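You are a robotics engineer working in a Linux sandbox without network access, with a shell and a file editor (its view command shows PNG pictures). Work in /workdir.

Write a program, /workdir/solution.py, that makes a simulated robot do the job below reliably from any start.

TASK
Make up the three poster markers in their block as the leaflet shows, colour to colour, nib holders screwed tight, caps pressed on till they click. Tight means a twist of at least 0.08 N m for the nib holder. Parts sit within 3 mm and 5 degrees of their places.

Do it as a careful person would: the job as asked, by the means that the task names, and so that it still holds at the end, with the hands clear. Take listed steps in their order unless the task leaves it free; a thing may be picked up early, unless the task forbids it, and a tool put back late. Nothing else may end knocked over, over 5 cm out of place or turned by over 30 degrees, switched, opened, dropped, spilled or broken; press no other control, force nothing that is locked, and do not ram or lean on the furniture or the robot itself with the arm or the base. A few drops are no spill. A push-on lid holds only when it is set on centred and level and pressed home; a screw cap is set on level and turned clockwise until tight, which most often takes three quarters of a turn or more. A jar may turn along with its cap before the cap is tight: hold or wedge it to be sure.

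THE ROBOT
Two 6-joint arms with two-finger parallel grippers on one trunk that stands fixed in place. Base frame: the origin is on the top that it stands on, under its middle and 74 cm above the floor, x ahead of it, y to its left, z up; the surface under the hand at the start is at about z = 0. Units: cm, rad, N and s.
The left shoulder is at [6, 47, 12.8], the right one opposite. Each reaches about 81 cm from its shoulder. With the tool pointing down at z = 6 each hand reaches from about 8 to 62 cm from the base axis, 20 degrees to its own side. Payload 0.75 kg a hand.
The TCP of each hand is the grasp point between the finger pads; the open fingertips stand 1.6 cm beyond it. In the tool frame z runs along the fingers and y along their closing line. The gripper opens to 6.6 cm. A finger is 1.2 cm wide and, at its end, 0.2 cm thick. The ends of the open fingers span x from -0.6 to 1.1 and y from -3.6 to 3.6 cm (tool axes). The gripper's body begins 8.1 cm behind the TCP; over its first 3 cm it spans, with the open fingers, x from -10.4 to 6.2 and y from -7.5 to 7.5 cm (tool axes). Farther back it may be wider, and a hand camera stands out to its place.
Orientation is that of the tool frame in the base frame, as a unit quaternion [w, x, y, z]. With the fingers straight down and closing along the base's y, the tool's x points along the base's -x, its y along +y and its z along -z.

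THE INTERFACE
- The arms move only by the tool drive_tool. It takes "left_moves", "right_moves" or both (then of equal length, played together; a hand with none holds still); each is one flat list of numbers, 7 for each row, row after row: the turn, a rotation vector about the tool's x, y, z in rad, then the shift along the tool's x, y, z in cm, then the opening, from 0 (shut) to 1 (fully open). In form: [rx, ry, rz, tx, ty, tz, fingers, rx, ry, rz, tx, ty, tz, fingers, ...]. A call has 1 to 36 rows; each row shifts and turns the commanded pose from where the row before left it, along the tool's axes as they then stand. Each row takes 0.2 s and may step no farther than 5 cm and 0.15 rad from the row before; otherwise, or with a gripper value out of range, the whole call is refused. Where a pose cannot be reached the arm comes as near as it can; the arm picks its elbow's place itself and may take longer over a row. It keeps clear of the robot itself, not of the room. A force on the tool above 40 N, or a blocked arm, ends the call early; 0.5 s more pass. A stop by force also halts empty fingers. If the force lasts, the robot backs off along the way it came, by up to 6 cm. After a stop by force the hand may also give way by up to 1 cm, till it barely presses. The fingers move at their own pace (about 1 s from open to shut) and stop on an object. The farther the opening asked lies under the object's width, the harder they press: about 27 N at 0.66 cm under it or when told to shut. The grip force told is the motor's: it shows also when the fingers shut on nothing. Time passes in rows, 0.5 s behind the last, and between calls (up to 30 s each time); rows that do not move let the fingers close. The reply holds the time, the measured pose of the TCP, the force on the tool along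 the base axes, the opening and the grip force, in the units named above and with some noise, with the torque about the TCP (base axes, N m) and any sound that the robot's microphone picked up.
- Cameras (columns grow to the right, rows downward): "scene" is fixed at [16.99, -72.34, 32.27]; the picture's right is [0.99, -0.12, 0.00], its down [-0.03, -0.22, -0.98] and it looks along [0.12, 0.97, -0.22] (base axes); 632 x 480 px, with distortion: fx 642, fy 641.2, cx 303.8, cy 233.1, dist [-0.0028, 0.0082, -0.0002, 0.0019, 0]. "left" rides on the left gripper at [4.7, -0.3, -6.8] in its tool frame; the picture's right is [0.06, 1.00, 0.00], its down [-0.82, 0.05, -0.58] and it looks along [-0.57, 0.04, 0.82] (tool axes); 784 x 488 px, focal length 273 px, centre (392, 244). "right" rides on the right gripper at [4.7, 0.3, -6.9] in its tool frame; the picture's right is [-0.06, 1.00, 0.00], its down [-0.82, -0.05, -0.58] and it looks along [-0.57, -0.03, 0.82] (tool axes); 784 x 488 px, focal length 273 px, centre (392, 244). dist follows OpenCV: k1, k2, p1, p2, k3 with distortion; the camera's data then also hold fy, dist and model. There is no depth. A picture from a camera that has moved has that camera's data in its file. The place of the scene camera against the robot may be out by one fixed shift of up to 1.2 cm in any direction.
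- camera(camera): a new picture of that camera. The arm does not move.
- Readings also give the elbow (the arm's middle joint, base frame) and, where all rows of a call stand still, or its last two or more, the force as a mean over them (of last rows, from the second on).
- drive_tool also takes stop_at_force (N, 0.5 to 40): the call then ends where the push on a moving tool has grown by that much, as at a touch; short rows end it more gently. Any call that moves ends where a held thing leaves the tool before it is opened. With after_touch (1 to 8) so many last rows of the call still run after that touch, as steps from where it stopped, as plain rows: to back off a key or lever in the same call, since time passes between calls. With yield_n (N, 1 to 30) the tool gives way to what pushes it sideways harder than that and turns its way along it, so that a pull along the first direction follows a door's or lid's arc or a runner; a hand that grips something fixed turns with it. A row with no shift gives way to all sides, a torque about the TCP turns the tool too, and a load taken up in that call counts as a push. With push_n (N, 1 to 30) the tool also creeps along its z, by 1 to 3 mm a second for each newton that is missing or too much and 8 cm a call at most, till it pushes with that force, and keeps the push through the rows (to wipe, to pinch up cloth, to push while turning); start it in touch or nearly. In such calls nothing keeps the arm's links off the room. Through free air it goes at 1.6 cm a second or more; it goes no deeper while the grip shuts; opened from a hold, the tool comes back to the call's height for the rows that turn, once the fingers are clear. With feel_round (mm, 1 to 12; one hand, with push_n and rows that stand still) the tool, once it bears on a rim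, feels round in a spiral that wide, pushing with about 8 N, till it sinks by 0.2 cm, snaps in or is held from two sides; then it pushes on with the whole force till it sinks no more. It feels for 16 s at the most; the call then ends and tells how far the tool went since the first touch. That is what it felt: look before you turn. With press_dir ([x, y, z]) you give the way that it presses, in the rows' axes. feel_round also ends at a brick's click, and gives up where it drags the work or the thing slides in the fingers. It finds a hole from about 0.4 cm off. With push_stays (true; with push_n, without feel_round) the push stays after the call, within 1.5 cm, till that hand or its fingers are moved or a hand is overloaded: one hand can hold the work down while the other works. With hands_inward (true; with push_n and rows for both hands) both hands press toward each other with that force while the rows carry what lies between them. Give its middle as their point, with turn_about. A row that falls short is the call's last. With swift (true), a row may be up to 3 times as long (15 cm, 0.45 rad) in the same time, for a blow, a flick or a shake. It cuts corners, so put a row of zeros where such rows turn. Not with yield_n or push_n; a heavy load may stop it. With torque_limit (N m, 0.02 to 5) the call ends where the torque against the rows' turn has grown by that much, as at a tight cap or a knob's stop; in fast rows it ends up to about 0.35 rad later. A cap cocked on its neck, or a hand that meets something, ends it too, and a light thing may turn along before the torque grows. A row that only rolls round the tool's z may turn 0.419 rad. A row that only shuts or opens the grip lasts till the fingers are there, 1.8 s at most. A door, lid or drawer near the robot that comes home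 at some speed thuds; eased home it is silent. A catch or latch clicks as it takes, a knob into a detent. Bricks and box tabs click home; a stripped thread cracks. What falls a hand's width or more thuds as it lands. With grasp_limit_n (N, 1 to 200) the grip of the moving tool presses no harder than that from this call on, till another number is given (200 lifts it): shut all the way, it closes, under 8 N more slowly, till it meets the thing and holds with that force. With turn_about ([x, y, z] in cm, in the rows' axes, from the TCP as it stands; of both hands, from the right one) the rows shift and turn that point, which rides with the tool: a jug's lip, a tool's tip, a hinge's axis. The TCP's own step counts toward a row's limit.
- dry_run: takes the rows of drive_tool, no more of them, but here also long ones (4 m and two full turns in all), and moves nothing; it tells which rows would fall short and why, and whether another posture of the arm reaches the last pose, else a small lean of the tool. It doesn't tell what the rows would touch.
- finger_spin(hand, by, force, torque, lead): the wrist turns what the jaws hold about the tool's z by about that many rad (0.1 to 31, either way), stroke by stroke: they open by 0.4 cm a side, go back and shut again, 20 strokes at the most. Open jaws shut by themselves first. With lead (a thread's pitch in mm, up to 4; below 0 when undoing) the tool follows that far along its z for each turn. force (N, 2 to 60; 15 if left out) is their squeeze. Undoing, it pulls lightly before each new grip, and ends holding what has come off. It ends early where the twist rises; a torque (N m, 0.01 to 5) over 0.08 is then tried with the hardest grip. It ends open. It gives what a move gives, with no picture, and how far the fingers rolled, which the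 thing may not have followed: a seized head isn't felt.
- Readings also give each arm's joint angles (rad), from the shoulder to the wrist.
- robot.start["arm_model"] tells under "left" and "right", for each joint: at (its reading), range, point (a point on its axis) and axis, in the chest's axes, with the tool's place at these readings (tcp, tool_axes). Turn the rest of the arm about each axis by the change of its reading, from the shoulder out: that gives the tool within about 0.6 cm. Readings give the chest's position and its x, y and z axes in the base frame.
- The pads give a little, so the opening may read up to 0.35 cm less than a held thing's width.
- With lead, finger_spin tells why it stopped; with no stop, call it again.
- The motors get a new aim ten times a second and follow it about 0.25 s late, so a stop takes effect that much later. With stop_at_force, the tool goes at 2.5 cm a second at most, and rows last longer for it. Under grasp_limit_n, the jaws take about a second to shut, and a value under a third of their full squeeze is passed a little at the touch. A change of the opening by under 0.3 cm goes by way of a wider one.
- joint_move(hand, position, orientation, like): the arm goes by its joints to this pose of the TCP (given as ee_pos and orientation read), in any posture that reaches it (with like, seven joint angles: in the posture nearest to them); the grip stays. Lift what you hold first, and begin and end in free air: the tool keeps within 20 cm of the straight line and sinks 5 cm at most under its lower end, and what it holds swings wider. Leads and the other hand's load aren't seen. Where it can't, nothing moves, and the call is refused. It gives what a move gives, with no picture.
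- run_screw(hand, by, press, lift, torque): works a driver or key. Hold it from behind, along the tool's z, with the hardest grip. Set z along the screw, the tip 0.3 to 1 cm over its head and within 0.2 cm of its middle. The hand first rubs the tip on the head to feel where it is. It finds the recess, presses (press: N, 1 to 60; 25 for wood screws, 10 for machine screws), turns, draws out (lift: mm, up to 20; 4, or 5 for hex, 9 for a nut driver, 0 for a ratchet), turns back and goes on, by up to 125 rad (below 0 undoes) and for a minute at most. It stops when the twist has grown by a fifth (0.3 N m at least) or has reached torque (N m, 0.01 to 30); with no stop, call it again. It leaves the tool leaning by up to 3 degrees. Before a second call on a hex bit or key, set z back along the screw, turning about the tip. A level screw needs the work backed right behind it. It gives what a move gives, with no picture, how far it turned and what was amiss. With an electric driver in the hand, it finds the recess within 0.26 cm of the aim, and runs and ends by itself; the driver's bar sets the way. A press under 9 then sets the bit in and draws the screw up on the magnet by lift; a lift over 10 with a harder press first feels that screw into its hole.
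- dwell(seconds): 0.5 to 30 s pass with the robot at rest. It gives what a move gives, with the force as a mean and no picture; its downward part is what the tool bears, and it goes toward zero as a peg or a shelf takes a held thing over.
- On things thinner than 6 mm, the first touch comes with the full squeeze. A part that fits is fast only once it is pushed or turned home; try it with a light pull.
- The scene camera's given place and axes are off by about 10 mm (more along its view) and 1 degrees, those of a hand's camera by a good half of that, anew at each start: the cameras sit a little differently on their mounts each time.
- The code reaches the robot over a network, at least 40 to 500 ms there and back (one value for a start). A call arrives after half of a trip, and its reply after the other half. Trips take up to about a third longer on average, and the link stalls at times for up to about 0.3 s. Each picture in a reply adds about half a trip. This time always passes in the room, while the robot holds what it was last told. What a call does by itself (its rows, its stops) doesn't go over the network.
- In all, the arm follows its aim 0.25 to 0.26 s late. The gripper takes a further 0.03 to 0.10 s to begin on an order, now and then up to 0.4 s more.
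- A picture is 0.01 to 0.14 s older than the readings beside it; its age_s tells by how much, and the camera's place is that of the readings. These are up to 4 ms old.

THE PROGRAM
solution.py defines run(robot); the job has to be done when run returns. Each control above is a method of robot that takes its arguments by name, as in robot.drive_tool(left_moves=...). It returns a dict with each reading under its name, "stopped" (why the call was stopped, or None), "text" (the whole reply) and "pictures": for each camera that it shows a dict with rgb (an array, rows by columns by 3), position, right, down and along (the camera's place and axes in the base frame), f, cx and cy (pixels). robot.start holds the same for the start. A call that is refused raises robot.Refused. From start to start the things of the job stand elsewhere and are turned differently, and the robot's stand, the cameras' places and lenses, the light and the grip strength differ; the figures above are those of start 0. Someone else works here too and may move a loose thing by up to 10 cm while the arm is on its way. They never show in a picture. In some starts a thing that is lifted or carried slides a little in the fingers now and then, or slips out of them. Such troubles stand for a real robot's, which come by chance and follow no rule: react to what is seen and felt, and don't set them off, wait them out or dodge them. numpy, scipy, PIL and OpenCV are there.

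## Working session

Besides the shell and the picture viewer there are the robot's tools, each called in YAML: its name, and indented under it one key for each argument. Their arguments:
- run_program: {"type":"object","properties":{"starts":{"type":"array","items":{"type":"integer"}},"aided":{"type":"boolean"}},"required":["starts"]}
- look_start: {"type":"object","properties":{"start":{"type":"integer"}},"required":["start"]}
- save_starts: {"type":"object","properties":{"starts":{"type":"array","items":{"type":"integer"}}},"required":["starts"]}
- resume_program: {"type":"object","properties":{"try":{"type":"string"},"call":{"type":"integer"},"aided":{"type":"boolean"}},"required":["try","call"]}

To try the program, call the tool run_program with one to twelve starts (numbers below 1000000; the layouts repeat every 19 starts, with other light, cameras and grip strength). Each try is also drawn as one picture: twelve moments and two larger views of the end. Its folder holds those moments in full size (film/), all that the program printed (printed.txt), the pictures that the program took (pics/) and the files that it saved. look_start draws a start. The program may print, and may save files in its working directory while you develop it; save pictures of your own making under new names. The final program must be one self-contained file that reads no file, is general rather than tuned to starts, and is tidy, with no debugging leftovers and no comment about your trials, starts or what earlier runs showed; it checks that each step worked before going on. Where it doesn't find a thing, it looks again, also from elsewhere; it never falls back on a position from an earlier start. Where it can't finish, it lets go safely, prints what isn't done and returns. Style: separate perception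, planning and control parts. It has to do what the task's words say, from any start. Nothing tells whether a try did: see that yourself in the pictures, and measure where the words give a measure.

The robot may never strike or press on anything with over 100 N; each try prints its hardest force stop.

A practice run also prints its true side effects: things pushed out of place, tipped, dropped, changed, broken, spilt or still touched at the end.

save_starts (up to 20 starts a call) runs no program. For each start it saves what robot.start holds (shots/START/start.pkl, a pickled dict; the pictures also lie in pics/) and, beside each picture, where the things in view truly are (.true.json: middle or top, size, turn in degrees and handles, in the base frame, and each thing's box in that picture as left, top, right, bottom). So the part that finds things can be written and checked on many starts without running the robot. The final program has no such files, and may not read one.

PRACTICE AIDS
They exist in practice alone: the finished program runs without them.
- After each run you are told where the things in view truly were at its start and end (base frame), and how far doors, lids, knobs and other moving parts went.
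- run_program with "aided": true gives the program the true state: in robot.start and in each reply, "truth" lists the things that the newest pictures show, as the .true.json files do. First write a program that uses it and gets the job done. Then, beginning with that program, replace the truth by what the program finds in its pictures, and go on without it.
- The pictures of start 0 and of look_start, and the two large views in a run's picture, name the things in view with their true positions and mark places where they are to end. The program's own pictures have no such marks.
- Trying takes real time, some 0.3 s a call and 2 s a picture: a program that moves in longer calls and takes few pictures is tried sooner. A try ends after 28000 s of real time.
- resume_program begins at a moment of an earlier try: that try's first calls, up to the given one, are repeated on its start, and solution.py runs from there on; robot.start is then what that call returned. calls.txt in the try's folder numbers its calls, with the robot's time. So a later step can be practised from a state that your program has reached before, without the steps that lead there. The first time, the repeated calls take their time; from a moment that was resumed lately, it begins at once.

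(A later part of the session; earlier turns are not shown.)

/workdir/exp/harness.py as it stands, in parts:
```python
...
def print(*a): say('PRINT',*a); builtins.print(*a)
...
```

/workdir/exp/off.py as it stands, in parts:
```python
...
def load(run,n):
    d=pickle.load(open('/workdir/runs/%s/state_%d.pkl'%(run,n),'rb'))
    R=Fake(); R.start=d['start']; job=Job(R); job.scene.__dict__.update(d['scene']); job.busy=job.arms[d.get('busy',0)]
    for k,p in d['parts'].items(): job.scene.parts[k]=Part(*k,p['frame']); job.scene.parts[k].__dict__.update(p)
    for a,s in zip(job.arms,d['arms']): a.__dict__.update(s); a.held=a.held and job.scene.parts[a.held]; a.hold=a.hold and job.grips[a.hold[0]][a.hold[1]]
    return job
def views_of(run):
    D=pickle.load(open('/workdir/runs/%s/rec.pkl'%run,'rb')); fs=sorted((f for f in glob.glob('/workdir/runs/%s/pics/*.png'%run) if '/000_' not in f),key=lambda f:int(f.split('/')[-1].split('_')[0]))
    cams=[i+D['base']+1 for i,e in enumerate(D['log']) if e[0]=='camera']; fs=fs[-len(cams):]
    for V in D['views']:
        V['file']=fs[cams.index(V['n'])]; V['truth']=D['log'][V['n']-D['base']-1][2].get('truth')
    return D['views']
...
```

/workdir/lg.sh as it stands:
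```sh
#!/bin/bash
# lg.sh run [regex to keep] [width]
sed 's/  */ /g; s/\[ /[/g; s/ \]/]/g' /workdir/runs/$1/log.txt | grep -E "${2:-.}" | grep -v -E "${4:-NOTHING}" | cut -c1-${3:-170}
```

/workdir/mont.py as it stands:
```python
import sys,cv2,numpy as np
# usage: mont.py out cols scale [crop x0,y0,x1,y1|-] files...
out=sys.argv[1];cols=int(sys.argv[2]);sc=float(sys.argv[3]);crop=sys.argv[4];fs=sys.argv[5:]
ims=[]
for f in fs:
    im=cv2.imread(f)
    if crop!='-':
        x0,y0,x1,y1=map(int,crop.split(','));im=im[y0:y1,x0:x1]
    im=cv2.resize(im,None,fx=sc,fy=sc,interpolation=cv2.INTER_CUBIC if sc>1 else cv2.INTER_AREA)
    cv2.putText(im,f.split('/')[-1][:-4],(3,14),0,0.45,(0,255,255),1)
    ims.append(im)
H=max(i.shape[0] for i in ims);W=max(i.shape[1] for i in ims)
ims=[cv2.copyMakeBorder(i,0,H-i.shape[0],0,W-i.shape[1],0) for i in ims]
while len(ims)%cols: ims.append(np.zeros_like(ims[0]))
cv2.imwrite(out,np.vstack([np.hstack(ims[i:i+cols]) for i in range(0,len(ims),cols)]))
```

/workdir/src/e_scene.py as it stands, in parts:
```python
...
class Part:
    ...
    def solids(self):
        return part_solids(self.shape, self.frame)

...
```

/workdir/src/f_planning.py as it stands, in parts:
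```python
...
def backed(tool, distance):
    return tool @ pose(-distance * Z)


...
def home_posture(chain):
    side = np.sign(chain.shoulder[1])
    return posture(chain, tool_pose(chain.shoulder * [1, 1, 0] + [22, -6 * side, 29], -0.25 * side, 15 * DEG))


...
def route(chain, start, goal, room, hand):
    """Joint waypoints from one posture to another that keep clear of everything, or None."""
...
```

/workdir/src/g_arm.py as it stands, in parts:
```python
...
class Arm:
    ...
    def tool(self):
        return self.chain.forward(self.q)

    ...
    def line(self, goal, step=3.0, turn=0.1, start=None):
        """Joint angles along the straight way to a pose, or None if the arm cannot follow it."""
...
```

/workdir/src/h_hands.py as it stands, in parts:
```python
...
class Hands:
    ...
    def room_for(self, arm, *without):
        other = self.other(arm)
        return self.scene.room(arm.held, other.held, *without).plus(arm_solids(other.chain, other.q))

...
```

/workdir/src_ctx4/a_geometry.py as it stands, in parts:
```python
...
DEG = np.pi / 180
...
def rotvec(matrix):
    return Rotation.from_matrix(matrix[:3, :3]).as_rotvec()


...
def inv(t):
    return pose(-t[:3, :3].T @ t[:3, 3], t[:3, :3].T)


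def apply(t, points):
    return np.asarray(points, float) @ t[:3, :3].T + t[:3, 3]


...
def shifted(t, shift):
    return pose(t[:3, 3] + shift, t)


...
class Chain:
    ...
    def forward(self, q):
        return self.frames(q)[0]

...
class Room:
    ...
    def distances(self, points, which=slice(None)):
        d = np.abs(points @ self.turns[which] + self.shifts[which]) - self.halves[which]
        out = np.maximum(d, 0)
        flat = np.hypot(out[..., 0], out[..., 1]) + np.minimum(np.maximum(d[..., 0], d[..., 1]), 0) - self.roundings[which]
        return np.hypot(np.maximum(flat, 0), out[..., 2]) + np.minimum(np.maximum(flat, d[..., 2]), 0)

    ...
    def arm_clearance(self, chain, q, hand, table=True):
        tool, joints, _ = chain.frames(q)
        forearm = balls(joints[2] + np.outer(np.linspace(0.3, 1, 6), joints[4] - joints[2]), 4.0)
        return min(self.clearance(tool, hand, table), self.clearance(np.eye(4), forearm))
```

```bash
cd /workdir; ./lg.sh 035_start65 . 170 'shut|File|\^|~|slide|SNAP|paint' | cut -c1-210 | head -70
```

```text
[26 42s 74] PLAN green barrel [33.94 26.42 1.09] l52/4.6 cost 1.5 0s
[29 61s 86] fit_loose [-0.06 -0.03 -0.19] [-0.1 0.1 -0.7] share 0.90 n 89
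[37 77s 102] fit_held [-0.07 0. 0.16] [-0.4 2.1 -0.2] share 0.66 n 44
[37 77s 102] fit_block [-0.2 -0.13 -0.07] [-0.2 0.4 -0.3] share 1.00 n 89
[37 77s 102] ENTER green barrel
[39 79s 105] fit_held [-0.01 0. 0.] [-0.7 0.2 -0.6] share 0.68 n 46
[39 79s 105] fit_block [0.01 0.02 -0.09] [-0.4 0.5 -0.1] share 1.00 n 100
[42 84s 111] ENTERED green barrel [-0.04 -0.12 2.82]
[43 86s 114] LOWERED green barrel [-0. -0.11 0.77]
[47 90s 119] fit_marker [0.1 0.09 -0.18] [-0. 0.5 0.1] share 0.65 n 41 at [45.51 8.2 5.82] barrel[45.4, 8.5, 5.9] t0
[47 90s 119] PLAN blue barrel [35.6 17.56 1.09] l60/4.6 cost 2.3 0s
[50 101s 128] fit_loose [-0.1 0.02 -0.15] [-0.1 0.5 -0.] share 0.92 n 78
[56 114s 140] fit_held [0.03 0. 0.04] [0.3 -0.1 0.1] share 0.76 n 51
[56 114s 140] fit_block [-0.01 0.01 -0.06] [-0.2 0.4 0.1] share 0.97 n 60
[56 114s 140] ENTER blue barrel
[58 115s 143] fit_held [0.13 -0. 0.05] [-0.7 -0.4 -0.3] share 0.73 n 49
[58 115s 143] fit_block [0. -0.02 -0.07] [-0.2 0.5 -0.1] share 0.95 n 54
[61 120s 148] ENTERED blue barrel [-0.01 -0.05 2.75]
[62 123s 150] LOWERED blue barrel [0.03 -0.08 0.75]
[66 127s 155] fit_marker [0.15 0.06 -0.08] [-0. 0.5 -0.1] share 0.66 n 42 at [39.38 8.7 5.92] block[39.3, 9.0, 1.7] t0 barrel[39.3, 8.9, 5.9] t0
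[66 127s 155] PLAN red barrel [19.52 31.63 1.1] l52/4.6 cost 1.6 0s
[68 134s 162] fit_loose [-0.03 -0.01 -0.18] [0. 0.6 -0.6] share 0.87 n 86
[74 145s 173] fit_held [0.09 0.01 0.15] [-0. 0.8 -0.3] share 0.51 n 34
[74 145s 173] fit_block None
[74 145s 173] PRINT Setback: the place for the red barrel is not where it was.
[75 147s 176] SEARCH []
[85 165s 199] SEARCHED [] [('green cap', [22.7, 0.3, 1.6], True, 7.5), ('green nib holder', [45.1, -1.5, 2.7], True, 7.1), ('red nib holder', [43.3, -11.7, 2.7], True, 6.
[85 165s 199] PLAN red barrel [19.5 31.62 0.92] l52/4.6 cost 3.0 0s
[87 169s 203] fit_held [0.1 -0.01 0.11] [0.2 -0.5 0.3] share 0.63 n 43
[87 169s 203] fit_block None
[87 169s 203] PRINT Setback: the place for the red barrel is not where it was.
[88 171s 205] SEARCH []
[98 189s 228] SEARCHED [] [('green cap', [22.7, 0.3, 1.6], True, 7.5), ('green nib holder', [45.1, -1.5, 2.7], True, 7.1), ('red nib holder', [43.3, -11.7, 2.7], True, 6.
[98 189s 229] PLAN red barrel [19.5 31.62 0.92] l52/4.6 > r24/4.6 cost 3.7 1s
[101 200s 244] fit_held [0.08 0. 0.05] [0.3 -0.3 0.1] share 0.78 n 52
[107 208s 252] fit_loose [0.22 -0. -0.02] [0.1 -0. 0.8] share 1.00 n 99
[107 208s 252] PLAN red barrel [13.26 4.45 5.1] r24/4.6 cost 0.4 0s
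[111 223s 264] fit_loose [-0.05 -0.33 -0.16] [-0.9 -0.6 0.9] share 0.82 n 99
[118 233s 275] fit_held [0.07 0. -0.01] [-0. -0.9 0.2] share 0.80 n 39
[118 233s 275] fit_block [-0.19 -0.17 -0.02] [-0.2 -0.6 -0.2] share 1.00 n 69
[118 233s 275] ENTER red barrel
[120 234s 278] fit_held [-0.02 -0.01 0.01] [0.3 0.4 0.8] share 0.83 n 38
[120 234s 278] fit_block [-0.05 0.03 -0.01] [-0.1 -0.5 0.1] share 0.96 n 68
[124 241s 284] ENTERED red barrel [-0.03 0.06 2.69]
[125 243s 288] LOWERED red barrel [-0.02 0.04 0.79]
[129 247s 292] fit_marker [-0.08 0.21 -0.06] [-1.1 -0.4 0.8] share 0.71 n 72 at [33.01 9.32 5.95] barrel[33.1, 9.5, 5.9] t0
[129 247s 294] PLAN green cartridge [30.6 -13.72 6.35] l35/9.0 cost 1.3 1s
[132 257s 303] fit_loose [-0.26 0.01 -0.] [-1.3 0.3 -0.4] share 0.90 n 65
[138 266s 313] fit_held [0.12 0.01 0.09] [0.2 -0.8 -0.3] share 0.84 n 63
[138 266s 313] fit_block None
[138 266s 313] fit_marker [-0.27 0.05 -0.01] [-0. 0. -0.] share 0.11 n 2 at [45.14 8.22 5.99] barrel[45.4, 8.5, 5.9] t0
[138 266s 313] PRINT Setback: the place for the green cartridge is not where it was.
[139 268s 315] SEARCH []
[149 286s 340] SEARCHED [] [('green cap', [22.7, 0.3, 1.6], True, 7.5), ('green nib holder', [45.1, -1.5, 2.7], True, 7.1), ('red nib holder', [43.3, -11.7, 2.7], True, 6
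[149 286s 340] PLAN green cartridge [30.33 -13.7 6.34] l35/9.0 cost 2.8 0s
[151 291s 345] fit_held [0.03 -0.01 0.01] [-0.2 -0.2 0.3] share 0.95 n 70
[151 291s 345] fit_block None
[151 291s 345] fit_marker [-0.3 -0.05 -0.01] [-0. -0. 0.] share 0.28 n 6 at [45.33 8.25 5.99] barrel[45.4, 8.5, 5.9] t0 tridge[43.3, 6.8, 17.9] t1
[151 291s 345] PRINT Setback: the place for the green cartridge is not where it was.
[152 293s 347] Traceback (most recent call last):
 try: experiment(job)
 job.carry_out()
 self.get_clear(self.busy)
 if after: after(self,r,*a)
 traced(Job,'get_clear',None,lambda s,r,a: limit(s,a))
 if s.nset>CFG.get('setbacks',99): raise Stop()
<run_path>.Stop
```

View /workdir/runs/035_start62/film.png

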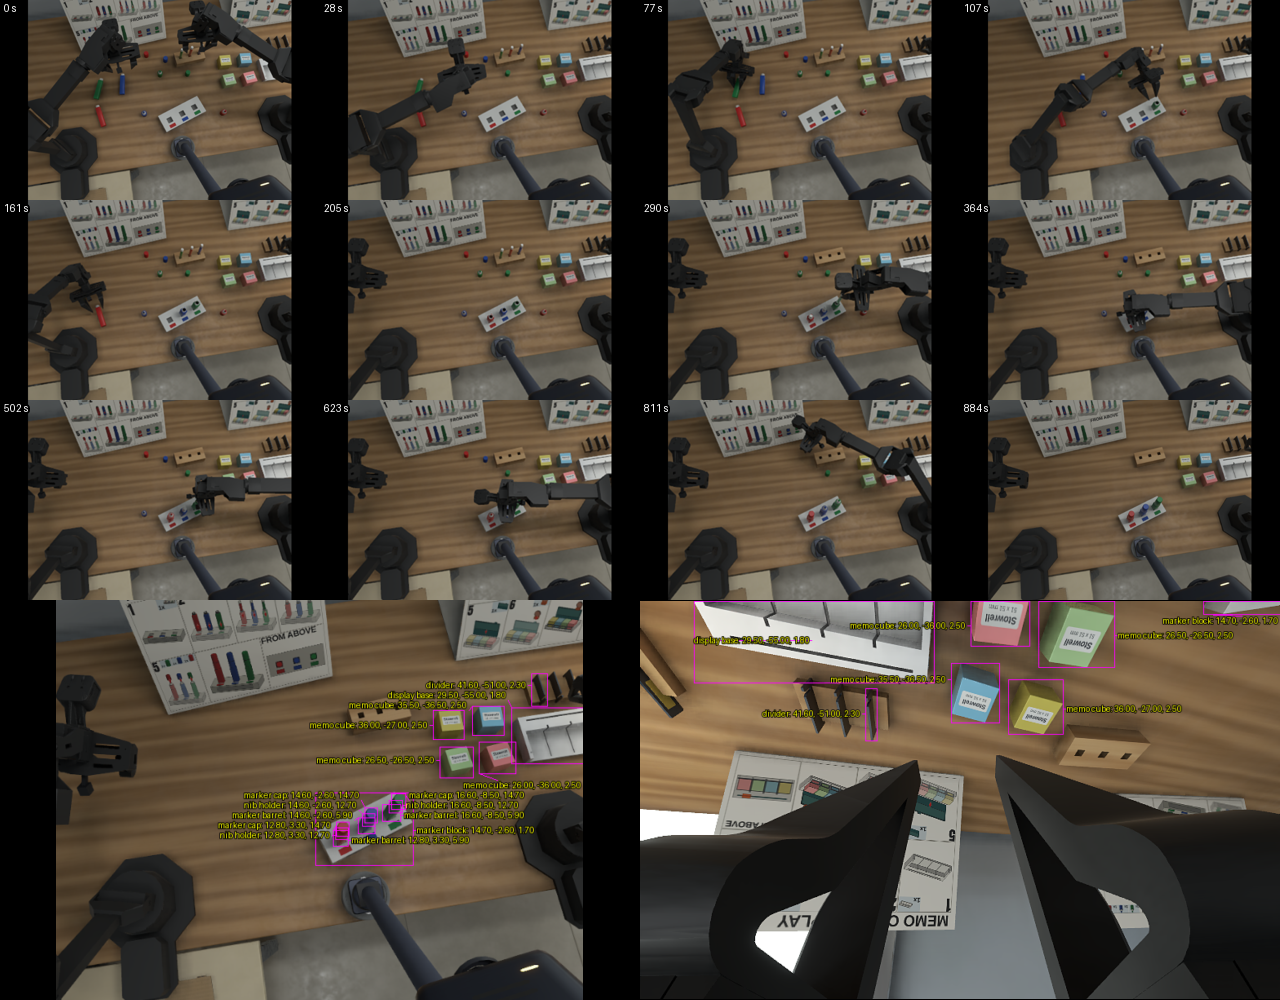

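```bash
cd /workdir && ./py mont.py /tmp/m.jpg 2 0.62 - runs/035_start65/f074.jpg runs/035_start65/f138.jpg runs/035_start65/f151.jpg runs/035_start65/f056.jpg; ./lg.sh 035_start67 . 170 'shut|File|\^|~|slide|SNAP|paint' | cut -c1-210 | tail -42;  ./lg.sh 035_start61 . 170 'shut|File|\^|~|slide|SNAP|paint' | cut -c1-210 | tail -32
```

```text
[61 125s 155] ENTERED blue barrel [-0. 0.08 2.63]
[62 127s 158] LOWERED blue barrel [-0.02 0.08 0.82]
[66 131s 163] fit_marker [-0.13 0.03 -0.15] [-0. -0.4 0.6] share 0.69 n 53 at [14. 1.58 5.85] block[13.8, 1.5, 1.7] t0 barrel[13.8, 1.5, 5.9] t0
[66 131s 163] PLAN green barrel [33.48 23.42 1.11] l60/4.6 cost 1.7 0s
[68 139s 170] fit_loose [-0.17 -0.14 0.11] [0. 0.2 -0.2] share 0.94 n 78
[75 155s 186] fit_held [-0.01 -0.01 0.06] [-0.2 0.9 -0.] share 0.64 n 42
[75 155s 186] fit_block None
[75 155s 186] PRINT Setback: the place for the green barrel is not where it was.
[76 158s 188] SEARCH []
[86 176s 212] SEARCHED [] [('red cap', [24.0, -2.2, 1.6], True, 8.3), ('red nib holder', [33.3, 0.1, 2.7], True, 7.7), ('blue nib holder', [39.8, 1.8, 2.7], True, 7.2), (
[86 176s 212] PLAN green barrel [33.31 23.28 1.23] l60/4.6 cost 3.2 0s
[89 187s 225] fit_held [-0.02 0.01 0.11] [0.3 1.8 0.2] share 0.72 n 48
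[89 187s 225] fit_block None
[89 187s 225] PRINT Setback: the place for the green barrel is not where it was.
[90 190s 227] SEARCH []
[100 209s 253] SEARCHED [] [('red cap', [24.0, -2.2, 1.6], True, 8.3), ('red nib holder', [33.3, 0.1, 2.7], True, 7.7), ('blue nib holder', [39.8, 1.8, 2.7], True, 7.2), 
[100 209s 253] PLAN green barrel [33.31 23.28 1.23] l60/4.6 > r24/4.6 cost 3.8 0s
[102 219s 263] fit_held [0.07 -0.01 -0.02] [0. -0.9 0.1] share 0.64 n 42
[108 226s 273] fit_loose [-0.08 -0.1 -0.03] [-0.1 -0.1 0.3] share 0.78 n 65
[108 226s 273] PLAN green barrel [26.43 7.19 5.1] r24/4.6 cost 0.5 0s
[111 238s 283] fit_loose [0.39 0.49 -0.04] [-1. -0.2 1.4] share 0.90 n 109
[118 249s 294] fit_held [-0.16 0.02 0.24] [-0.3 2.1 -0.5] share 0.54 n 44
[118 249s 295] fit_block [0.15 0.34 -0.08] [-0.3 0.2 -0.4] share 0.93 n 55
[118 249s 295] ENTER green barrel
[120 251s 298] fit_held [-0.32 -0.06 0.29] [-0.8 4.6 -0.1] share 0.63 n 54
[120 251s 298] fit_block None
[125 263s 312] << {'push_n': 6, 'feel_round': 4} the right tool went since the first touch: [0.09, 0.18, -1.03] | stopped in row 4 (right hand): it sank and bears again, 
[125 263s 312] push 6 [13.44 8.3 7.6] [-2. 13.3 5.7]
[125 263s 312] ENTERED green barrel [0. 0. 2.01]
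[126 265s 316] PRINT Setback: the green barrel is stuck.
[127 268s 319] SEARCH []
[148 308s 373] SEARCHED [] [('red cap', [24.0, -2.2, 1.6], True, 8.3), ('red nib holder', [33.3, 0.1, 2.7], True, 7.7), ('blue nib holder', [39.8, 1.8, 2.7], True, 7.2), 
[148 308s 373] PLAN green barrel [26.82 7.68 5.06] r24/4.6 cost 2.0 0s
[148 308s 374] PRINT Setback: the right arm has no free way.
[148 308s 374] Traceback (most recent call last):
 try: experiment(job)
 job.carry_out()
 self.get_clear(self.busy)
 if after: after(self,r,*a)
 traced(Job,'get_clear',None,lambda s,r,a: limit(s,a))
 if s.nset>CFG.get('setbacks',99): raise Stop()
<run_path>.Stop
[26 49s 77] PLAN green barrel [19.8 14.13 1.1] l45f/4.6 > r24/4.6 cost 4.5 2s
[29 74s 95] fit_loose [-0.08 -0.25 0.05] [-0.3 1. -0.3] share 0.84 n 102
[36 90s 111] fit_held [-0.01 0.01 -0.03] [-0.4 0.2 0.] share 0.60 n 51
[42 99s 120] fit_loose [-0.08 -0.01 -0.04] [0.2 -0.3 0.8] share 0.82 n 100
[42 99s 120] PLAN green barrel [14.46 13.4 5.1] r24/4.6 cost 0.5 0s
[45 110s 129] fit_loose [-0.1 0.21 -0.02] [-0.9 -0.5 -0.7] share 0.84 n 102
[53 126s 144] fit_held [0.16 -0. -0.06] [-0.3 -1.5 -0.5] share 0.68 n 41
[53 126s 144] fit_block [-0.04 -0.12 -0.05] [0.2 -0.2 0.1] share 0.96 n 149
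[53 126s 144] ENTER green barrel
[55 128s 147] fit_held [0.03 -0.01 -0.] [0.1 -0.2 0.3] share 0.75 n 56
[55 128s 147] fit_block [-0. 0.01 0.] [0.1 -0.2 -0.] share 0.90 n 149
[60 147s 167] << {'push_n': 6, 'feel_round': 4} the right tool went since the first touch: [-0.04, -0.36, -2.58] | stopped in row 4 (right hand): it sank and bears again,
[60 147s 167] push 6 [29.02 -13.97 6.14] [-2.1 -1.9 4.7]
[60 147s 167] ENTERED green barrel [-0. 0. 0.79]
[61 149s 170] LOWERED green barrel [0.03 -0.04 0.81]
[65 153s 176] fit_marker [-0.04 0.4 -0.08] [-0.4 0.1 4.7] share 0.73 n 68 at [29.3 -13.76 5.92] barrel[28.7, -13.8, 5.9] t0
[65 153s 177] PLAN blue barrel [34.55 10.92 1.08] l90/4.6_ > r52/4.6 cost 5.1 1s
[65 153s 177] PRINT Setback: the right arm has no free way.
[66 156s 178] SEARCH []
[66 156s 178] PRINT Setback: the right arm has no free way.
[67 157s 179] SEARCH []
[67 157s 180] PRINT Setback: the right arm has no free way.
[68 158s 180] SEARCH []
[68 158s 180] PRINT Setback: the right arm has no free way.
[69 160s 181] Traceback (most recent call last):
 try: experiment(job)
 job.carry_out()
 self.get_clear(self.busy)
 if after: after(self,r,*a)
 traced(Job,'get_clear',None,lambda s,r,a: limit(s,a))
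 if s.nset>CFG.get('setbacks',99): raise Stop()
<run_path>.Stop
```

View /tmp/m.jpg

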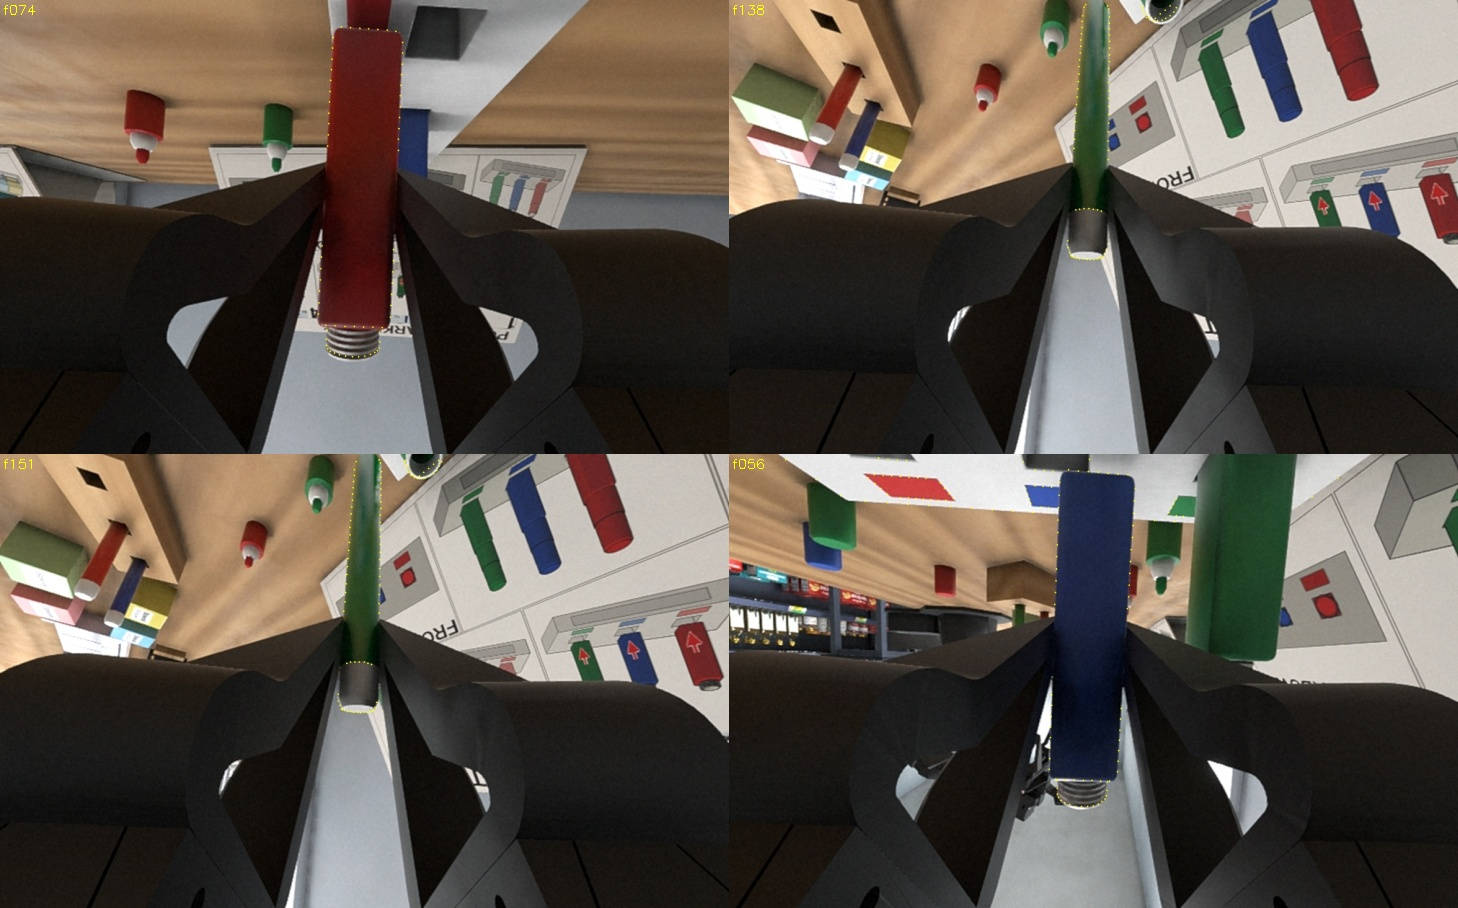

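```bash
cd /workdir && cat exp/off.py dev.py; ls runs/035_start61/*.pkl runs/035_start67/*.pkl
```

```text
# offline loading of snapshots and views
from dev import *
import dev
class Fake:
    Refused=Exception
def load(run,n):
    d=pickle.load(open('/workdir/runs/%s/state_%d.pkl'%(run,n),'rb'))
    R=Fake(); R.start=d['start']; job=Job(R); job.scene.__dict__.update(d['scene']); job.busy=job.arms[d.get('busy',0)]
    for k,p in d['parts'].items(): job.scene.parts[k]=Part(*k,p['frame']); job.scene.parts[k].__dict__.update(p)
    for a,s in zip(job.arms,d['arms']): a.__dict__.update(s); a.held=a.held and job.scene.parts[a.held]; a.hold=a.hold and job.grips[a.hold[0]][a.hold[1]]
    return job
def views_of(run):
    D=pickle.load(open('/workdir/runs/%s/rec.pkl'%run,'rb')); fs=sorted((f for f in glob.glob('/workdir/runs/%s/pics/*.png'%run) if '/000_' not in f),key=lambda f:int(f.split('/')[-1].split('_')[0]))
    cams=[i+D['base']+1 for i,e in enumerate(D['log']) if e[0]=='camera']; fs=fs[-len(cams):]
    for V in D['views']:
        V['file']=fs[cams.index(V['n'])]; V['truth']=D['log'][V['n']-D['base']-1][2].get('truth')
    return D['views']
def setup(V):
    v=View(loadpic(V['file']),V['camera'],V['balance'],V['tint']); v.hidden=v.fingers=v.cover(finger_hulls(V['width']),V['tool'])
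    S=Scene([solid(pose((0,0,-50)),(1,1,1))]); S.block=V['block']; S.slots=V['slots']; S.holder=V['holder']
    for k,(f,pl) in V['parts'].items(): S.parts[k]=Part(*k,f); S.parts[k].placed=pl
    held=V['held'] and S.parts[V['held']]
    if held: v.hidden=v.fingers|v.cover(held.shape.hulls(),V['tool']@V['grasp'])
    return v,S,held
def true_near(V,name,p,r=2.5):
    c=[t for t in V['truth'] or [] if name in t['name'] and 'centre' in t and norm(np.array(t['centre'])-p)<r]
    return min(c,key=lambda t:norm(np.array(t['centre'])-p)) if c else None
def draw(v,fits,name,s=1.5):
    im=cv2.resize(np.clip(v.image[:,:,::-1]*1.25,0,255).astype(np.uint8),None,fx=s,fy=s,interpolation=cv2.INTER_CUBIC)
    for f in fits:
        for p in v.project(apply(f.pose,f.matches[0].points)):
            q=(p+.5)*s-.5
            if np.abs(q).max()<1e4: cv2.circle(im,(int(round(q[0])),int(round(q[1]))),1,(0,255,255),-1)
    cv2.imwrite(name,im)
import glob,sys,json,pickle
_src=''.join(open(f).read() for f in sorted(glob.glob('/workdir/src/[a-z]_*.py')))
exec(compile(_src,'all.py','exec'))
np.set_printoptions(precision=3, suppress=True, linewidth=200)
def loadpic(p):
    p=p[:-4] if p.endswith('.png') else p
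    d=json.load(open(p+'.json')); d={k:(np.array(v) if isinstance(v,list) else v) for k,v in d.items()}
    d['rgb']=cv2.imread(p+'.png')[:,:,::-1].copy(); return d
def campose(d):
    R=np.stack([d['right'],d['down'],d['along']],1); u,_,v=np.linalg.svd(R); return pose(d['position'],u@v)
def qpose(rep,side):
    q=rep[side+'_orientation']; return pose(rep[side+'_ee_pos'],Rotation.from_quat([q[1],q[2],q[3],q[0]]).as_matrix())
def loadrun(run):
    L=pickle.load(open(run+'/log.pkl','rb')); fs=[f for f in sorted(glob.glob(run+'/pics/*.png')) if '/000_' not in f]
    pics=[e for e in L['log'] if e['kind']=='pic']
    for e,f in zip(pics,fs): e['file']=f
    return L['start'],pics,L['log']
from tools import zoom
def viewof(e,run=None):
    v=View(loadpic(e['file']),e['camera']); v.hidden=v.cover(finger_hulls(e['width']),e['tool']); return v
def overlay(view,items,box=None,s=4,gain=1.5,pad=25):
    """items: list of (outline, pose)"""
    pts=[view.project(apply(T,np.vstack([p[0] for p in o.parts]))) for o,T in items if o.parts]
    allp=np.vstack(pts)
    if box is None:
        lo=np.maximum(allp.min(0)-pad,0).astype(int); hi=np.minimum(allp.max(0)+pad,[view.width,view.height]).astype(int); box=(*lo,*hi)
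    x0,y0,x1,y1=box
    im=np.clip(view.image[:,:,::-1]*gain,0,255).astype(np.uint8)
    z=zoom(im,x0,y0,x1,y1,s)
    for p in allp:
        q=(p-[x0,y0]+.5)*s-.5
        if np.abs(q).max()<1e4: cv2.circle(z,(int(round(q[0])),int(round(q[1]))),1,(0,255,255),-1)
    return z
def sheet(ims,out,cols=3):
    H=max(i.shape[0] for i in ims);W=max(i.shape[1] for i in ims)
    ims=[cv2.copyMakeBorder(i,0,H-i.shape[0],0,W-i.shape[1],0) for i in ims]
    while len(ims)%cols: ims.append(np.zeros_like(ims[0]))
    cv2.imwrite(out,np.vstack([np.hstack(ims[i:i+cols]) for i in range(0,len(ims),cols)]))
def eye_in(T,view): return apply(inv(T),view.camera[:3,3])
def truth_of(n):
    out=[]
    for f in glob.glob('/workdir/shots/%d/pics/*.true.json'%n):
        for t in json.load(open(f))['things']:
            if 'centre' in t and not any(o['name']==t['name'] and o['centre']==t['centre'] for o in out): out.append(t)
    return out
def survey_dir(layout): return glob.glob('/workdir/runs/01[456]*start%d'%(38+layout))[0]
def all_truth(layout):
    out=truth_of(layout)
    D=pickle.load(open(survey_dir(layout)+'/rec.pkl','rb'))
    names={t['name'] for t in out}
    for r in [D['start']]+[e[2] for e in D['log']]:
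        for t in r.get('truth') or []:
            if 'centre' in t and not any(o['name']==t['name'] and norm(np.subtract(o['centre'],t['centre']))<.5 for o in out): out.append(t)
    return out
TRUE={'marker barrel':'barrel','ink cartridge':'cartridge','nib holder':'nib holder','marker cap':'cap'}
def true_frame(t):
    k=TRUE[t['name']]
    if t['tilt']>45: return lying_pose(SHAPES[k],t['centre'],(t['yaw']+90)*DEG)
    return level_pose(*t['centre'][:2],t['yaw']*DEG,t['centre'][2]-SHAPES[k].height/2)
runs/035_start61/rec.pkl
runs/035_start61/start.pkl
runs/035_start61/state_26.pkl
runs/035_start61/state_65.pkl
runs/035_start61/state_66.pkl
runs/035_start61/state_67.pkl
runs/035_start61/state_68.pkl
runs/035_start67/rec.pkl
runs/035_start67/start.pkl
runs/035_start67/state_100.pkl
runs/035_start67/state_126.pkl
runs/035_start67/state_148.pkl
runs/035_start67/state_26.pkl
runs/035_start67/state_48.pkl
runs/035_start67/state_66.pkl
runs/035_start67/state_75.pkl
runs/035_start67/state_86.pkl
runs/035_start67/state_89.pkl
```

```bash
cd /workdir && cat > /tmp/a.py <<'EOF'
from exp.off import *
for run,n in (('035_start61',65),('035_start61',68),('035_start67',148)):
    job=load(run,n); print(run,n)
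    for s in job.scene.clutter: print('  clutter',inv(s[0])[:3,3],s[1],rotvec(inv(s[0]))/DEG)
    for arm in job.arms:
        room,hand,home=job.room_for(arm),job.hand(arm),home_posture(arm.chain)
        print(' ',arm.side,arm.q,arm.tool[:3,3],'clear %.2f'%room.arm_clearance(arm.chain,arm.q,hand),'home %.2f'%room.arm_clearance(arm.chain,home,hand),home, route(arm.chain,arm.q,home,room,hand) is not None)
EOF
./py /tmp/a.py; ./lg.sh 035_start67 . 170 'File|\^|~|SNAP|paint' | cut -c1-170 | grep -E '^\[1(1[0-9]|2[0-9]) '
```

```text
035_start61 65
  clutter [ 26.5 -41.    0. ] [3. 3. 8.] [ 0.  0. 90.]
  clutter [ 27.  -31.5   0. ] [3.  3.  6.5] [ 0.  0. 90.]
  clutter [ 30.   -51.75   0.  ] [4.75 5.5  8.  ] [ 0.  0. 90.]
  clutter [ 36.5 -42.    0. ] [3.   3.   6.25] [ 0.  0. 90.]
  clutter [ 36.5  -32.75   0.  ] [2.445 2.798 6.5  ] [ 0.  0. 45.]
  clutter [67.437 14.75  10.163] [ 7.   21.25 15.5 ] [ 0. 29.  0.]
  clutter [ 67.937 -46.75   10.163] [ 7.    8.25 15.5 ] [ 0. 29.  0.]
  left [ 0.239 -0.592  1.908  0.018  1.555 -0.004] [27.863 41.307 29.339] clear 4.00 home 4.00 [ 0.271 -0.581  1.912 -0.005  1.55   0.02 ] True
  right [ 1.125  0.034  2.012 -0.354  0.863  1.001] [ 27.449 -14.371  10.297] clear 0.14 home 4.00 [ 0.271 -0.581  1.912 -0.005  1.55   0.019] False
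035_start61 68
  clutter [ 26.5 -41.    0. ] [3. 3. 8.] [ 0.  0. 90.]
  clutter [ 27.  -31.5   0. ] [3.  3.  6.5] [ 0.  0. 90.]
  clutter [ 30.   -51.75   0.  ] [4.75 5.5  8.  ] [ 0.  0. 90.]
  clutter [ 36.5 -42.    0. ] [3.   3.   6.25] [ 0.  0. 90.]
  clutter [ 36.5  -32.75   0.  ] [2.445 2.798 6.5  ] [ 0.  0. 45.]
  clutter [67.437 14.75  10.163] [ 7.   21.25 15.5 ] [ 0. 29.  0.]
  clutter [ 67.937 -46.75   10.163] [ 7.    8.25 15.5 ] [ 0. 29.  0.]
  left [ 0.239 -0.593  1.912  0.018  1.554 -0.004] [27.8   41.318 29.248] clear 4.00 home 4.00 [ 0.271 -0.581  1.912 -0.005  1.55   0.02 ] True
  right [ 1.125  0.034  2.012 -0.354  0.863  1.001] [ 27.449 -14.371  10.297] clear 0.14 home 4.00 [ 0.271 -0.581  1.912 -0.005  1.55   0.019] False
035_start67 148
  clutter [ 23.606 -49.843   0.   ] [5.506 7.002 8.   ] [0.    0.    3.814]
  clutter [ 21.25 -36.5    0.  ] [3.   3.25 6.5 ] [ 0.  0. 90.]
  clutter [ 30.25 -47.5    0.  ] [3.5  3.25 5.5 ] [ 0.  0. 90.]
  clutter [ 31.25 -37.25   0.  ] [3.25 2.75 6.5 ] [0. 0. 0.]
  clutter [61.709  2.733 10.163] [ 7.    21.803 15.5  ] [ 1.206 28.983 -4.661]
  clutter [ 61.937 -50.5    10.163] [ 7.   6.5 15.5] [ 0. 29.  0.]
  left [ 1.273  0.024  1.487 -0.504  1.476  1.281] [26.79  12.033 27.164] clear 4.00 home 4.00 [ 0.271 -0.581  1.911 -0.005  1.55   0.019] True
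  right [ 0.243 -0.585  1.924  0.016  1.539 -0.005] [ 28.073 -41.18   28.724] clear 4.00 home 4.00 [ 0.271 -0.581  1.912 -0.005  1.55   0.02 ] True
[111 238s 283] fit_loose [0.39 0.49 -0.04] [-1. -0.2 1.4] share 0.90 n 109
[112 240s 284] slide r [26.34 6.85 7.61] err [-0.08 -0.03 0.12] [-0.3 -0.1 -0.2] F [0.8 2.4 2.2] w 4.39 q2 1.30
[114 243s 286] slide r [26.77 7.61 5.59] err [0.04 0.04 -0.15] [-0.2 0. 0.2] F [-0.9 -5.3 -0.5] w 4.39 q2 1.28
[115 244s 287] shut 2.09 33.1
[116 246s 289] slide r [26.8 7.65 7.94] err [-0.07 -0.2 -1.1] [-1. 0.2 0.1] F [2.3 6. -0.8] w 2.09 q2 1.25
[118 249s 294] fit_held [-0.16 0.02 0.24] [-0.3 2.1 -0.5] share 0.54 n 44
[118 249s 295] fit_block [0.15 0.34 -0.08] [-0.3 0.2 -0.4] share 0.93 n 55
[118 249s 295] ENTER green barrel
[119 251s 296] slide r [13.63 7.99 10.12] err [-0.07 0.03 -1.04] [-0.9 -0.1 0.2] F [0.4 -4.1 -4.9] w 2.09 q2 0.89
[120 251s 298] fit_held [-0.32 -0.06 0.29] [-0.8 4.6 -0.1] share 0.63 n 54
[120 251s 298] fit_block None
[123 256s 303] slide r [13.22 8.04 9.36] err [0.09 -0.04 0.24] [0. -0.2 -0.1] F [1.6 -9.5 -2.8] w 2.09 q2 0.89
[124 258s 306] slide r [13.22 8.04 8.31] err [0.11 0.07 0.37] [0.4 -0.1 -0.1] F [1.6 -11.4 -1.1] w 2.09 q2 0.91
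[125 263s 312] << {'push_n': 6, 'feel_round': 4} the right tool went since the first touch: [0.09, 0.18, -1.03] | stopped in row 4 (right hand): it sank and bears again, 
[125 263s 312] push 6 [13.44 8.3 7.6] [-2. 13.3 5.7]
[125 263s 312] ENTERED green barrel [0. 0. 2.01]
[126 265s 316] slide r [13.49 8.11 6.16] err [0.02 0.01 1.38] [0.8 -0.3 0.6] F [-1.5 1.6 9.9] w 2.09 q2 0.96
[126 265s 316] PRINT Setback: the green barrel is stuck.
[127 268s 319] SEARCH []
```

```bash
cd /workdir && cat > /tmp/a.py <<'EOF'
from exp.off import *
job=load('035_start61',68); arm=job.arms[1]
room,hand=job.room_for(arm),job.hand(arm)
def who(q):
    t=arm.chain.forward(q); d=room.distances(apply(t,hand[:,:3]))-hand[:,3]; i,j=np.unravel_index(d.argmin(),d.shape); return round(d.min(),2),inv(room.solids[i][0])[:3,3],hand[j]
print(who(arm.q),arm.chain.low,arm.chain.high,arm.width,arm.opening)
for g in (backed(arm.tool,4.5),shifted(arm.tool,3*Z),shifted(arm.tool,10*Z)):
    p=arm.line(g); print(p and [who(q) for q in p])
EOF
./py /tmp/a.py; ./py mont.py /tmp/m.jpg 2 0.62 - runs/035_start67/f075.jpg runs/035_start67/f111.jpg runs/035_start67/f118.jpg runs/035_start67/f120.jpg
```

```text
(np.float64(0.14), array([ 28.961, -13.926,   5.425]), array([-0.4, -1.6,  1.6,  0.3])) [-3.054 -1.815  0.035 -3.054 -1.833 -3.054] [3.054 1.222 3.107 3.054 2.199 3.054] 3.17 0.4848484848484849
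[(np.float64(0.84), array([ 28.961, -13.926,   5.425]), array([-0.4, -1.6,  1.6,  0.3])), (np.float64(2.52), array([ 28.961, -13.926,  10.525]), array([-0.4, -1.6,  1.6,  0.3]))]
[(np.float64(0.92), array([ 28.961, -13.926,  10.525]), array([-0.4, -1.6,  1.6,  0.3]))]
[(np.float64(0.59), array([ 28.961, -13.926,  10.525]), array([-0.4, -1.6,  1.6,  0.3])), (np.float64(2.6), array([ 28.961, -13.926,  10.525]), array([ 1. , -1.6,  1.6,  0.3])), (np.float64(4.89), array([ 28.961, -13.926,  10.525]), array([ 1. , -1.6,  1.6,  0.3])), (np.float64(7.31), array([ 28.961, -13.926,  10.525]), array([ 1. , -1.6,  1.6,  0.3]))]
```

View /tmp/m.jpg

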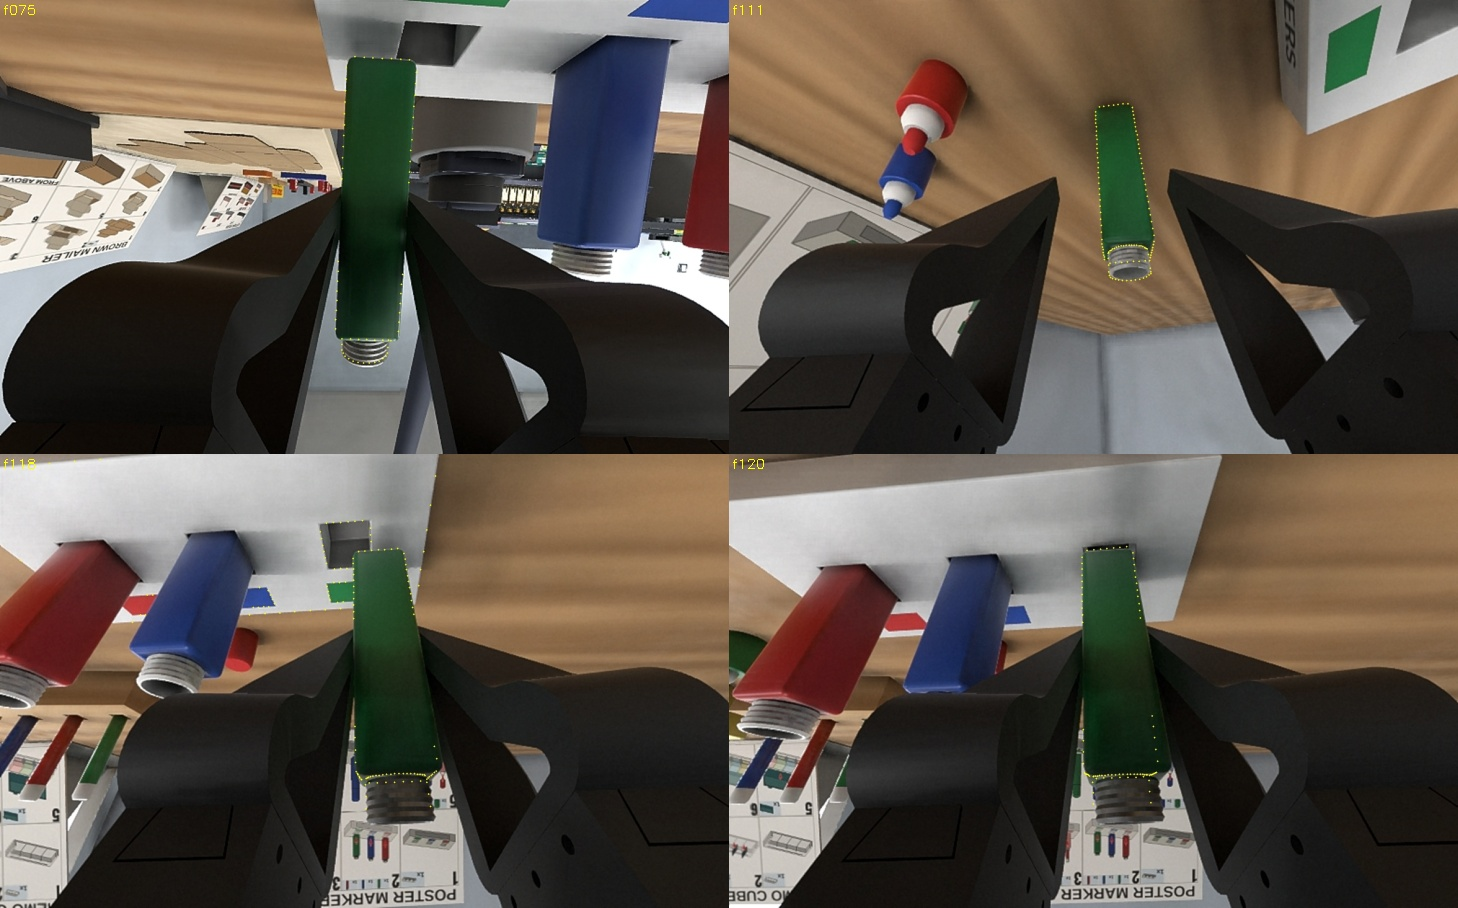

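```bash
cd /workdir && cat exp/m1.py; ./py - <<'EOF'
from exp.off import *
V=views_of('035_start67'); print(len(V)); print([t for t in V[1]['truth'] if 'barrel' in t['name']][:2])
EOF
./lg.sh 035_start62 . 170 'shut|File|\^|~|slide|SNAP|fit_|ENTER ' | cut -c1-150 | head -90
```

```text
from exp.off import *
np.set_printoptions(precision=2)
for run in sys.argv[1:]:
  for V in views_of(run):
    v,S,held=setup(V); tool=V['tool']
    cs=[c for c in COLOURS if S.marker(c) and norm((S.axis(c)-tool)[:2,3])<(9 if held else 4) and tool[2,3]>13 and (not held or c==held.colour)]
    if not cs: continue
    c=cs[0]; f=fit_marker(v,S,c,S.axis(c),.5,held); t=true_near(V,'barrel',apply(f.pose,5.9*Z))
    if not t: continue
    e=apply(f.pose,11*Z)-[*t['centre'][:2],11]
    s='%d %s %s side %.1f axis-true %s t%d share %.2f n %d'%(V['n'],c,held and held.kind,norm((S.axis(c)-tool@V['grasp'])[:2,3]),e,t['tilt'],f.share,f.count)
    fs=[f]
    if held:
        h=fit_held(v,held,tool,V['grasp']); m=apply(h.pose,held.shape.height/2*Z); t=true_near(V,held.kind.split()[0],m); fs.append(h)
        if t: s+='   held-true %s'%(m-t['centre'])
    print(s); draw(v,fs,'/tmp/o%d.jpg'%V['n'])
16
[{'name': 'marker barrel', 'centre': [14.9, -5.9, 9.6], 'size': [2.2, 2.2, 10.2], 'yaw': 93.0, 'tilt': 1, 'foot_top_z': [4.4, 14.7]}, {'name': 'marker barrel', 'centre': [28.2, 10.6, 1.1], 'size': [2.2, 2.2, 10.2], 'yaw': -95.0, 'tilt': 90, 'foot_top_z': [0.0, 2.2]}]
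[26 51s 76] PLAN green barrel [33.17 33.29 1.11] l52/4.6 cost 1.5 0s
[29 68s 88] paint green barrel 1.00 1.00
[43 101s 125] << {'push_n': 6, 'feel_round': 4} the left tool went since the first touch: [-0.15, -0.07, -2.25] | stopped in row 4 (left hand): it san
[43 101s 125] push 6 [16.95 -8.47 6.17] [-3.9 5.5 0.2]
[43 101s 125] ENTERED green barrel [0. 0. 0.8]
[44 103s 127] LOWERED green barrel [-0.05 0.01 0.82]
[48 107s 133] paint green barrel 1.00 0.73
[48 107s 133] PLAN blue barrel [33.62 22. 1.09] l52/4.6 cost 1.5 0s
[51 117s 140] paint blue barrel 1.00 1.00
[64 145s 170] ENTERED blue barrel [0. -0.07 2.82]
[65 148s 173] LOWERED blue barrel [0.03 -0.09 0.78]
[69 152s 178] paint blue barrel 1.00 0.74
[69 152s 178] PLAN red barrel [20.06 33.62 1.09] l52/4.6 cost 1.6 0s
[72 162s 185] paint red barrel 1.00 1.00
[84 188s 210] ENTERED red barrel [-0.03 -0. 2.94]
[85 190s 213] LOWERED red barrel [-0.01 -0.06 0.93]
[89 195s 218] paint red barrel 1.00 0.73
[89 195s 221] PLAN red cartridge [41.59 -11.53 6.35] r24/10.7 cost 0.2 2s
[92 209s 232] paint red cartridge 0.97 0.82
[104 230s 254] ENTERED red cartridge [-0.03 0.04 10.44]
[105 234s 257] LOWERED red cartridge [-0.15 0.05 1.99]
[109 238s 263] paint red cartridge 0.74 0.35
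[109 238s 264] PLAN blue cartridge [41.87 -16.02 6.35] r24/10.7 cost 0.2 1s
[111 243s 269] paint blue cartridge 0.95 0.82
[121 262s 289] ENTERED blue cartridge [0.07 0.18 10.23]
[122 266s 293] LOWERED blue cartridge [0.08 -0.06 1.41]
[126 271s 300] paint blue cartridge 0.52 0.34
[126 271s 301] PLAN green cartridge [41.32 -7.09 6.35] r24/10.7 cost 0.2 1s
[128 275s 306] paint green cartridge 0.97 0.82
[139 297s 327] ENTERED green cartridge [0.04 -0.01 10.38]
[140 300s 331] LOWERED green cartridge [-0.04 0.07 1.68]
[144 304s 337] paint green cartridge 0.35 0.34
[144 304s 337] PLAN red nib holder [12.51 -21.15 2.65] r0/1.8 cost 0.1 1s
[146 308s 341] paint red nib holder 0.91 1.00
[163 338s 373] ENTERED red nib holder [0.01 0.06 12.02]
[166 344s 379] LOWERED red nib holder [-0.1 0.07 11.17]
[170 349s 384] paint red nib holder 0.92 0.99
[170 349s 384] SCREW red nib holder
[172 351s 387] paint red nib holder 1.00 0.99
[178 366s 401] stroke False quickly 43 44 0.92 [12.84 3.03 13.29] T [0.05 0.04]
[183 381s 417] stroke False quickly 43 44 1.85 [12.81 2.91 13.45] T [0.05 0.04 0.04]
[188 395s 436] stroke False quickly 43 44 2.75 [12.83 2.89 13.43] T [0.05 0.04 0.04 0.05]
[214 436s 505] stroke True gently 37 44 3.07 [13.23 2.96 13.46] T [0.07 0.07 0.05 0.02 0.05 0.1 0.11 0.13 0.11 0.02 0.2 0.17]
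[216 438s 508] paint red nib holder 0.97 1.00
[216 438s 508] SCREWED red nib holder 3.07
[216 438s 509] PLAN green nib holder [35.58 3.64 2.65] r0/1.8 cost 0.6 1s
[219 450s 521] paint green nib holder 0.94 1.00
[232 477s 558] ENTERED green nib holder [-0.11 0.09 12.14]
[234 481s 565] LOWERED green nib holder [-0.16 0.09 11.17]
[238 486s 572] paint green nib holder 0.93 0.99
[238 486s 572] SCREW green nib holder
[240 488s 576] paint green nib holder 1.00 0.99
[246 502s 593] stroke False quickly 43 44 0.92 [16.79 -8.71 13.56] T [0.05 0.04]
[251 517s 613] stroke False quickly 43 44 1.85 [16.64 -8.87 13.43] T [0.05 0.04 0.04]
[256 532s 631] stroke False quickly 43 44 2.75 [16.73 -8.87 13.48] T [0.05 0.04 0.04 0.04]
[279 568s 687] stroke True gently 35 44 3.03 [16.97 -8.68 13.32] T [0.06 0.04 0.01 0.07 0.01 0.07 0.05 0.07 0.11 0.13 0.18 0.17]
[281 570s 690] paint green nib holder 0.84 1.00
[281 570s 690] SCREWED green nib holder 3.03
[281 570s 691] PLAN blue nib holder [17.72 13.99 2.65] l0/1.8 cost 0.0 1s
[284 579s 699] paint blue nib holder 0.93 1.00
[296 600s 730] ENTERED blue nib holder [0.03 0. 11.93]
[300 608s 742] LOWERED blue nib holder [0.09 -0. 11.06]
[304 612s 749] paint blue nib holder 0.92 1.00
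[304 612s 749] SCREW blue nib holder
[307 623s 760] paint blue nib holder 0.93 0.99
[313 638s 779] stroke False quickly 42 43 0.90 [15.03 -2.95 13.07] T [0.05 0.02]
[319 654s 800] stroke False quickly 42 43 1.80 [14.92 -2.92 13.25] T [0.05 0.02 0.02]
[325 670s 821] stroke False quickly 42 43 2.71 [14.9 -2.94 13.43] T [0.05 0.02 0.02 0.04]
[351 710s 890] stroke True gently 36 43 3.03 [15.25 -2.71 13.6] T [0.05 0.08 0.01 0.05 0. 0.04 0.01 0.09 0.08 0.13 0.13 0.19]
[353 712s 893] paint blue nib holder 0.93 1.00
[353 712s 893] SCREWED blue nib holder 3.03
[353 712s 894] PLAN red cap [46.84 8.53 1.6] l0/1.9 cost 0.0 0s
[356 721s 903] paint red cap 1.00 1.00
[368 744s 931] ENTERED red cap [-0.09 0.09 14.75]
[369 747s 935] << {} heard: snap
[369 747s 935] LOWERED red cap [0.02 0.03 13.17]
[373 751s 942] paint red cap 0.98 0.99
[373 751s 943] PLAN blue cap [42.63 -0.22 1.6] l12/1.9 cost 1.2 1s
[375 756s 948] paint blue cap 0.00 1.00
[375 756s 948] PRINT Setback: the blue cap is not where it was.
[378 762s 953] SEARCH [('cap', 'blue')]
[399 803s 1002] SEARCHED [] [('green cap', [33.7, -9.3, 1.6], True, 9.7), ('blue cap', [48.2, -2.6, 1.6], True, 4.3)]
[399 803s 1002] PLAN blue cap [48.19 -2.57 1.6] r12/1.9 cost 1.2 0s
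[401 809s 1007] paint blue cap 1.00 1.00
[418 839s 1043] ENTERED blue cap [-0.14 0.02 14.8]
[419 842s 1047] << {} heard: snap
[419 842s 1047] LOWERED blue cap [-0.23 0.07 13.26]
[423 846s 1054] paint blue cap 1.00 1.00
[423 846s 1055] PLAN green cap [33.66 -9.3 1.6] r0/1.9 cost 0.0 1s
[425 851s 1060] paint green cap 1.00 1.00
```

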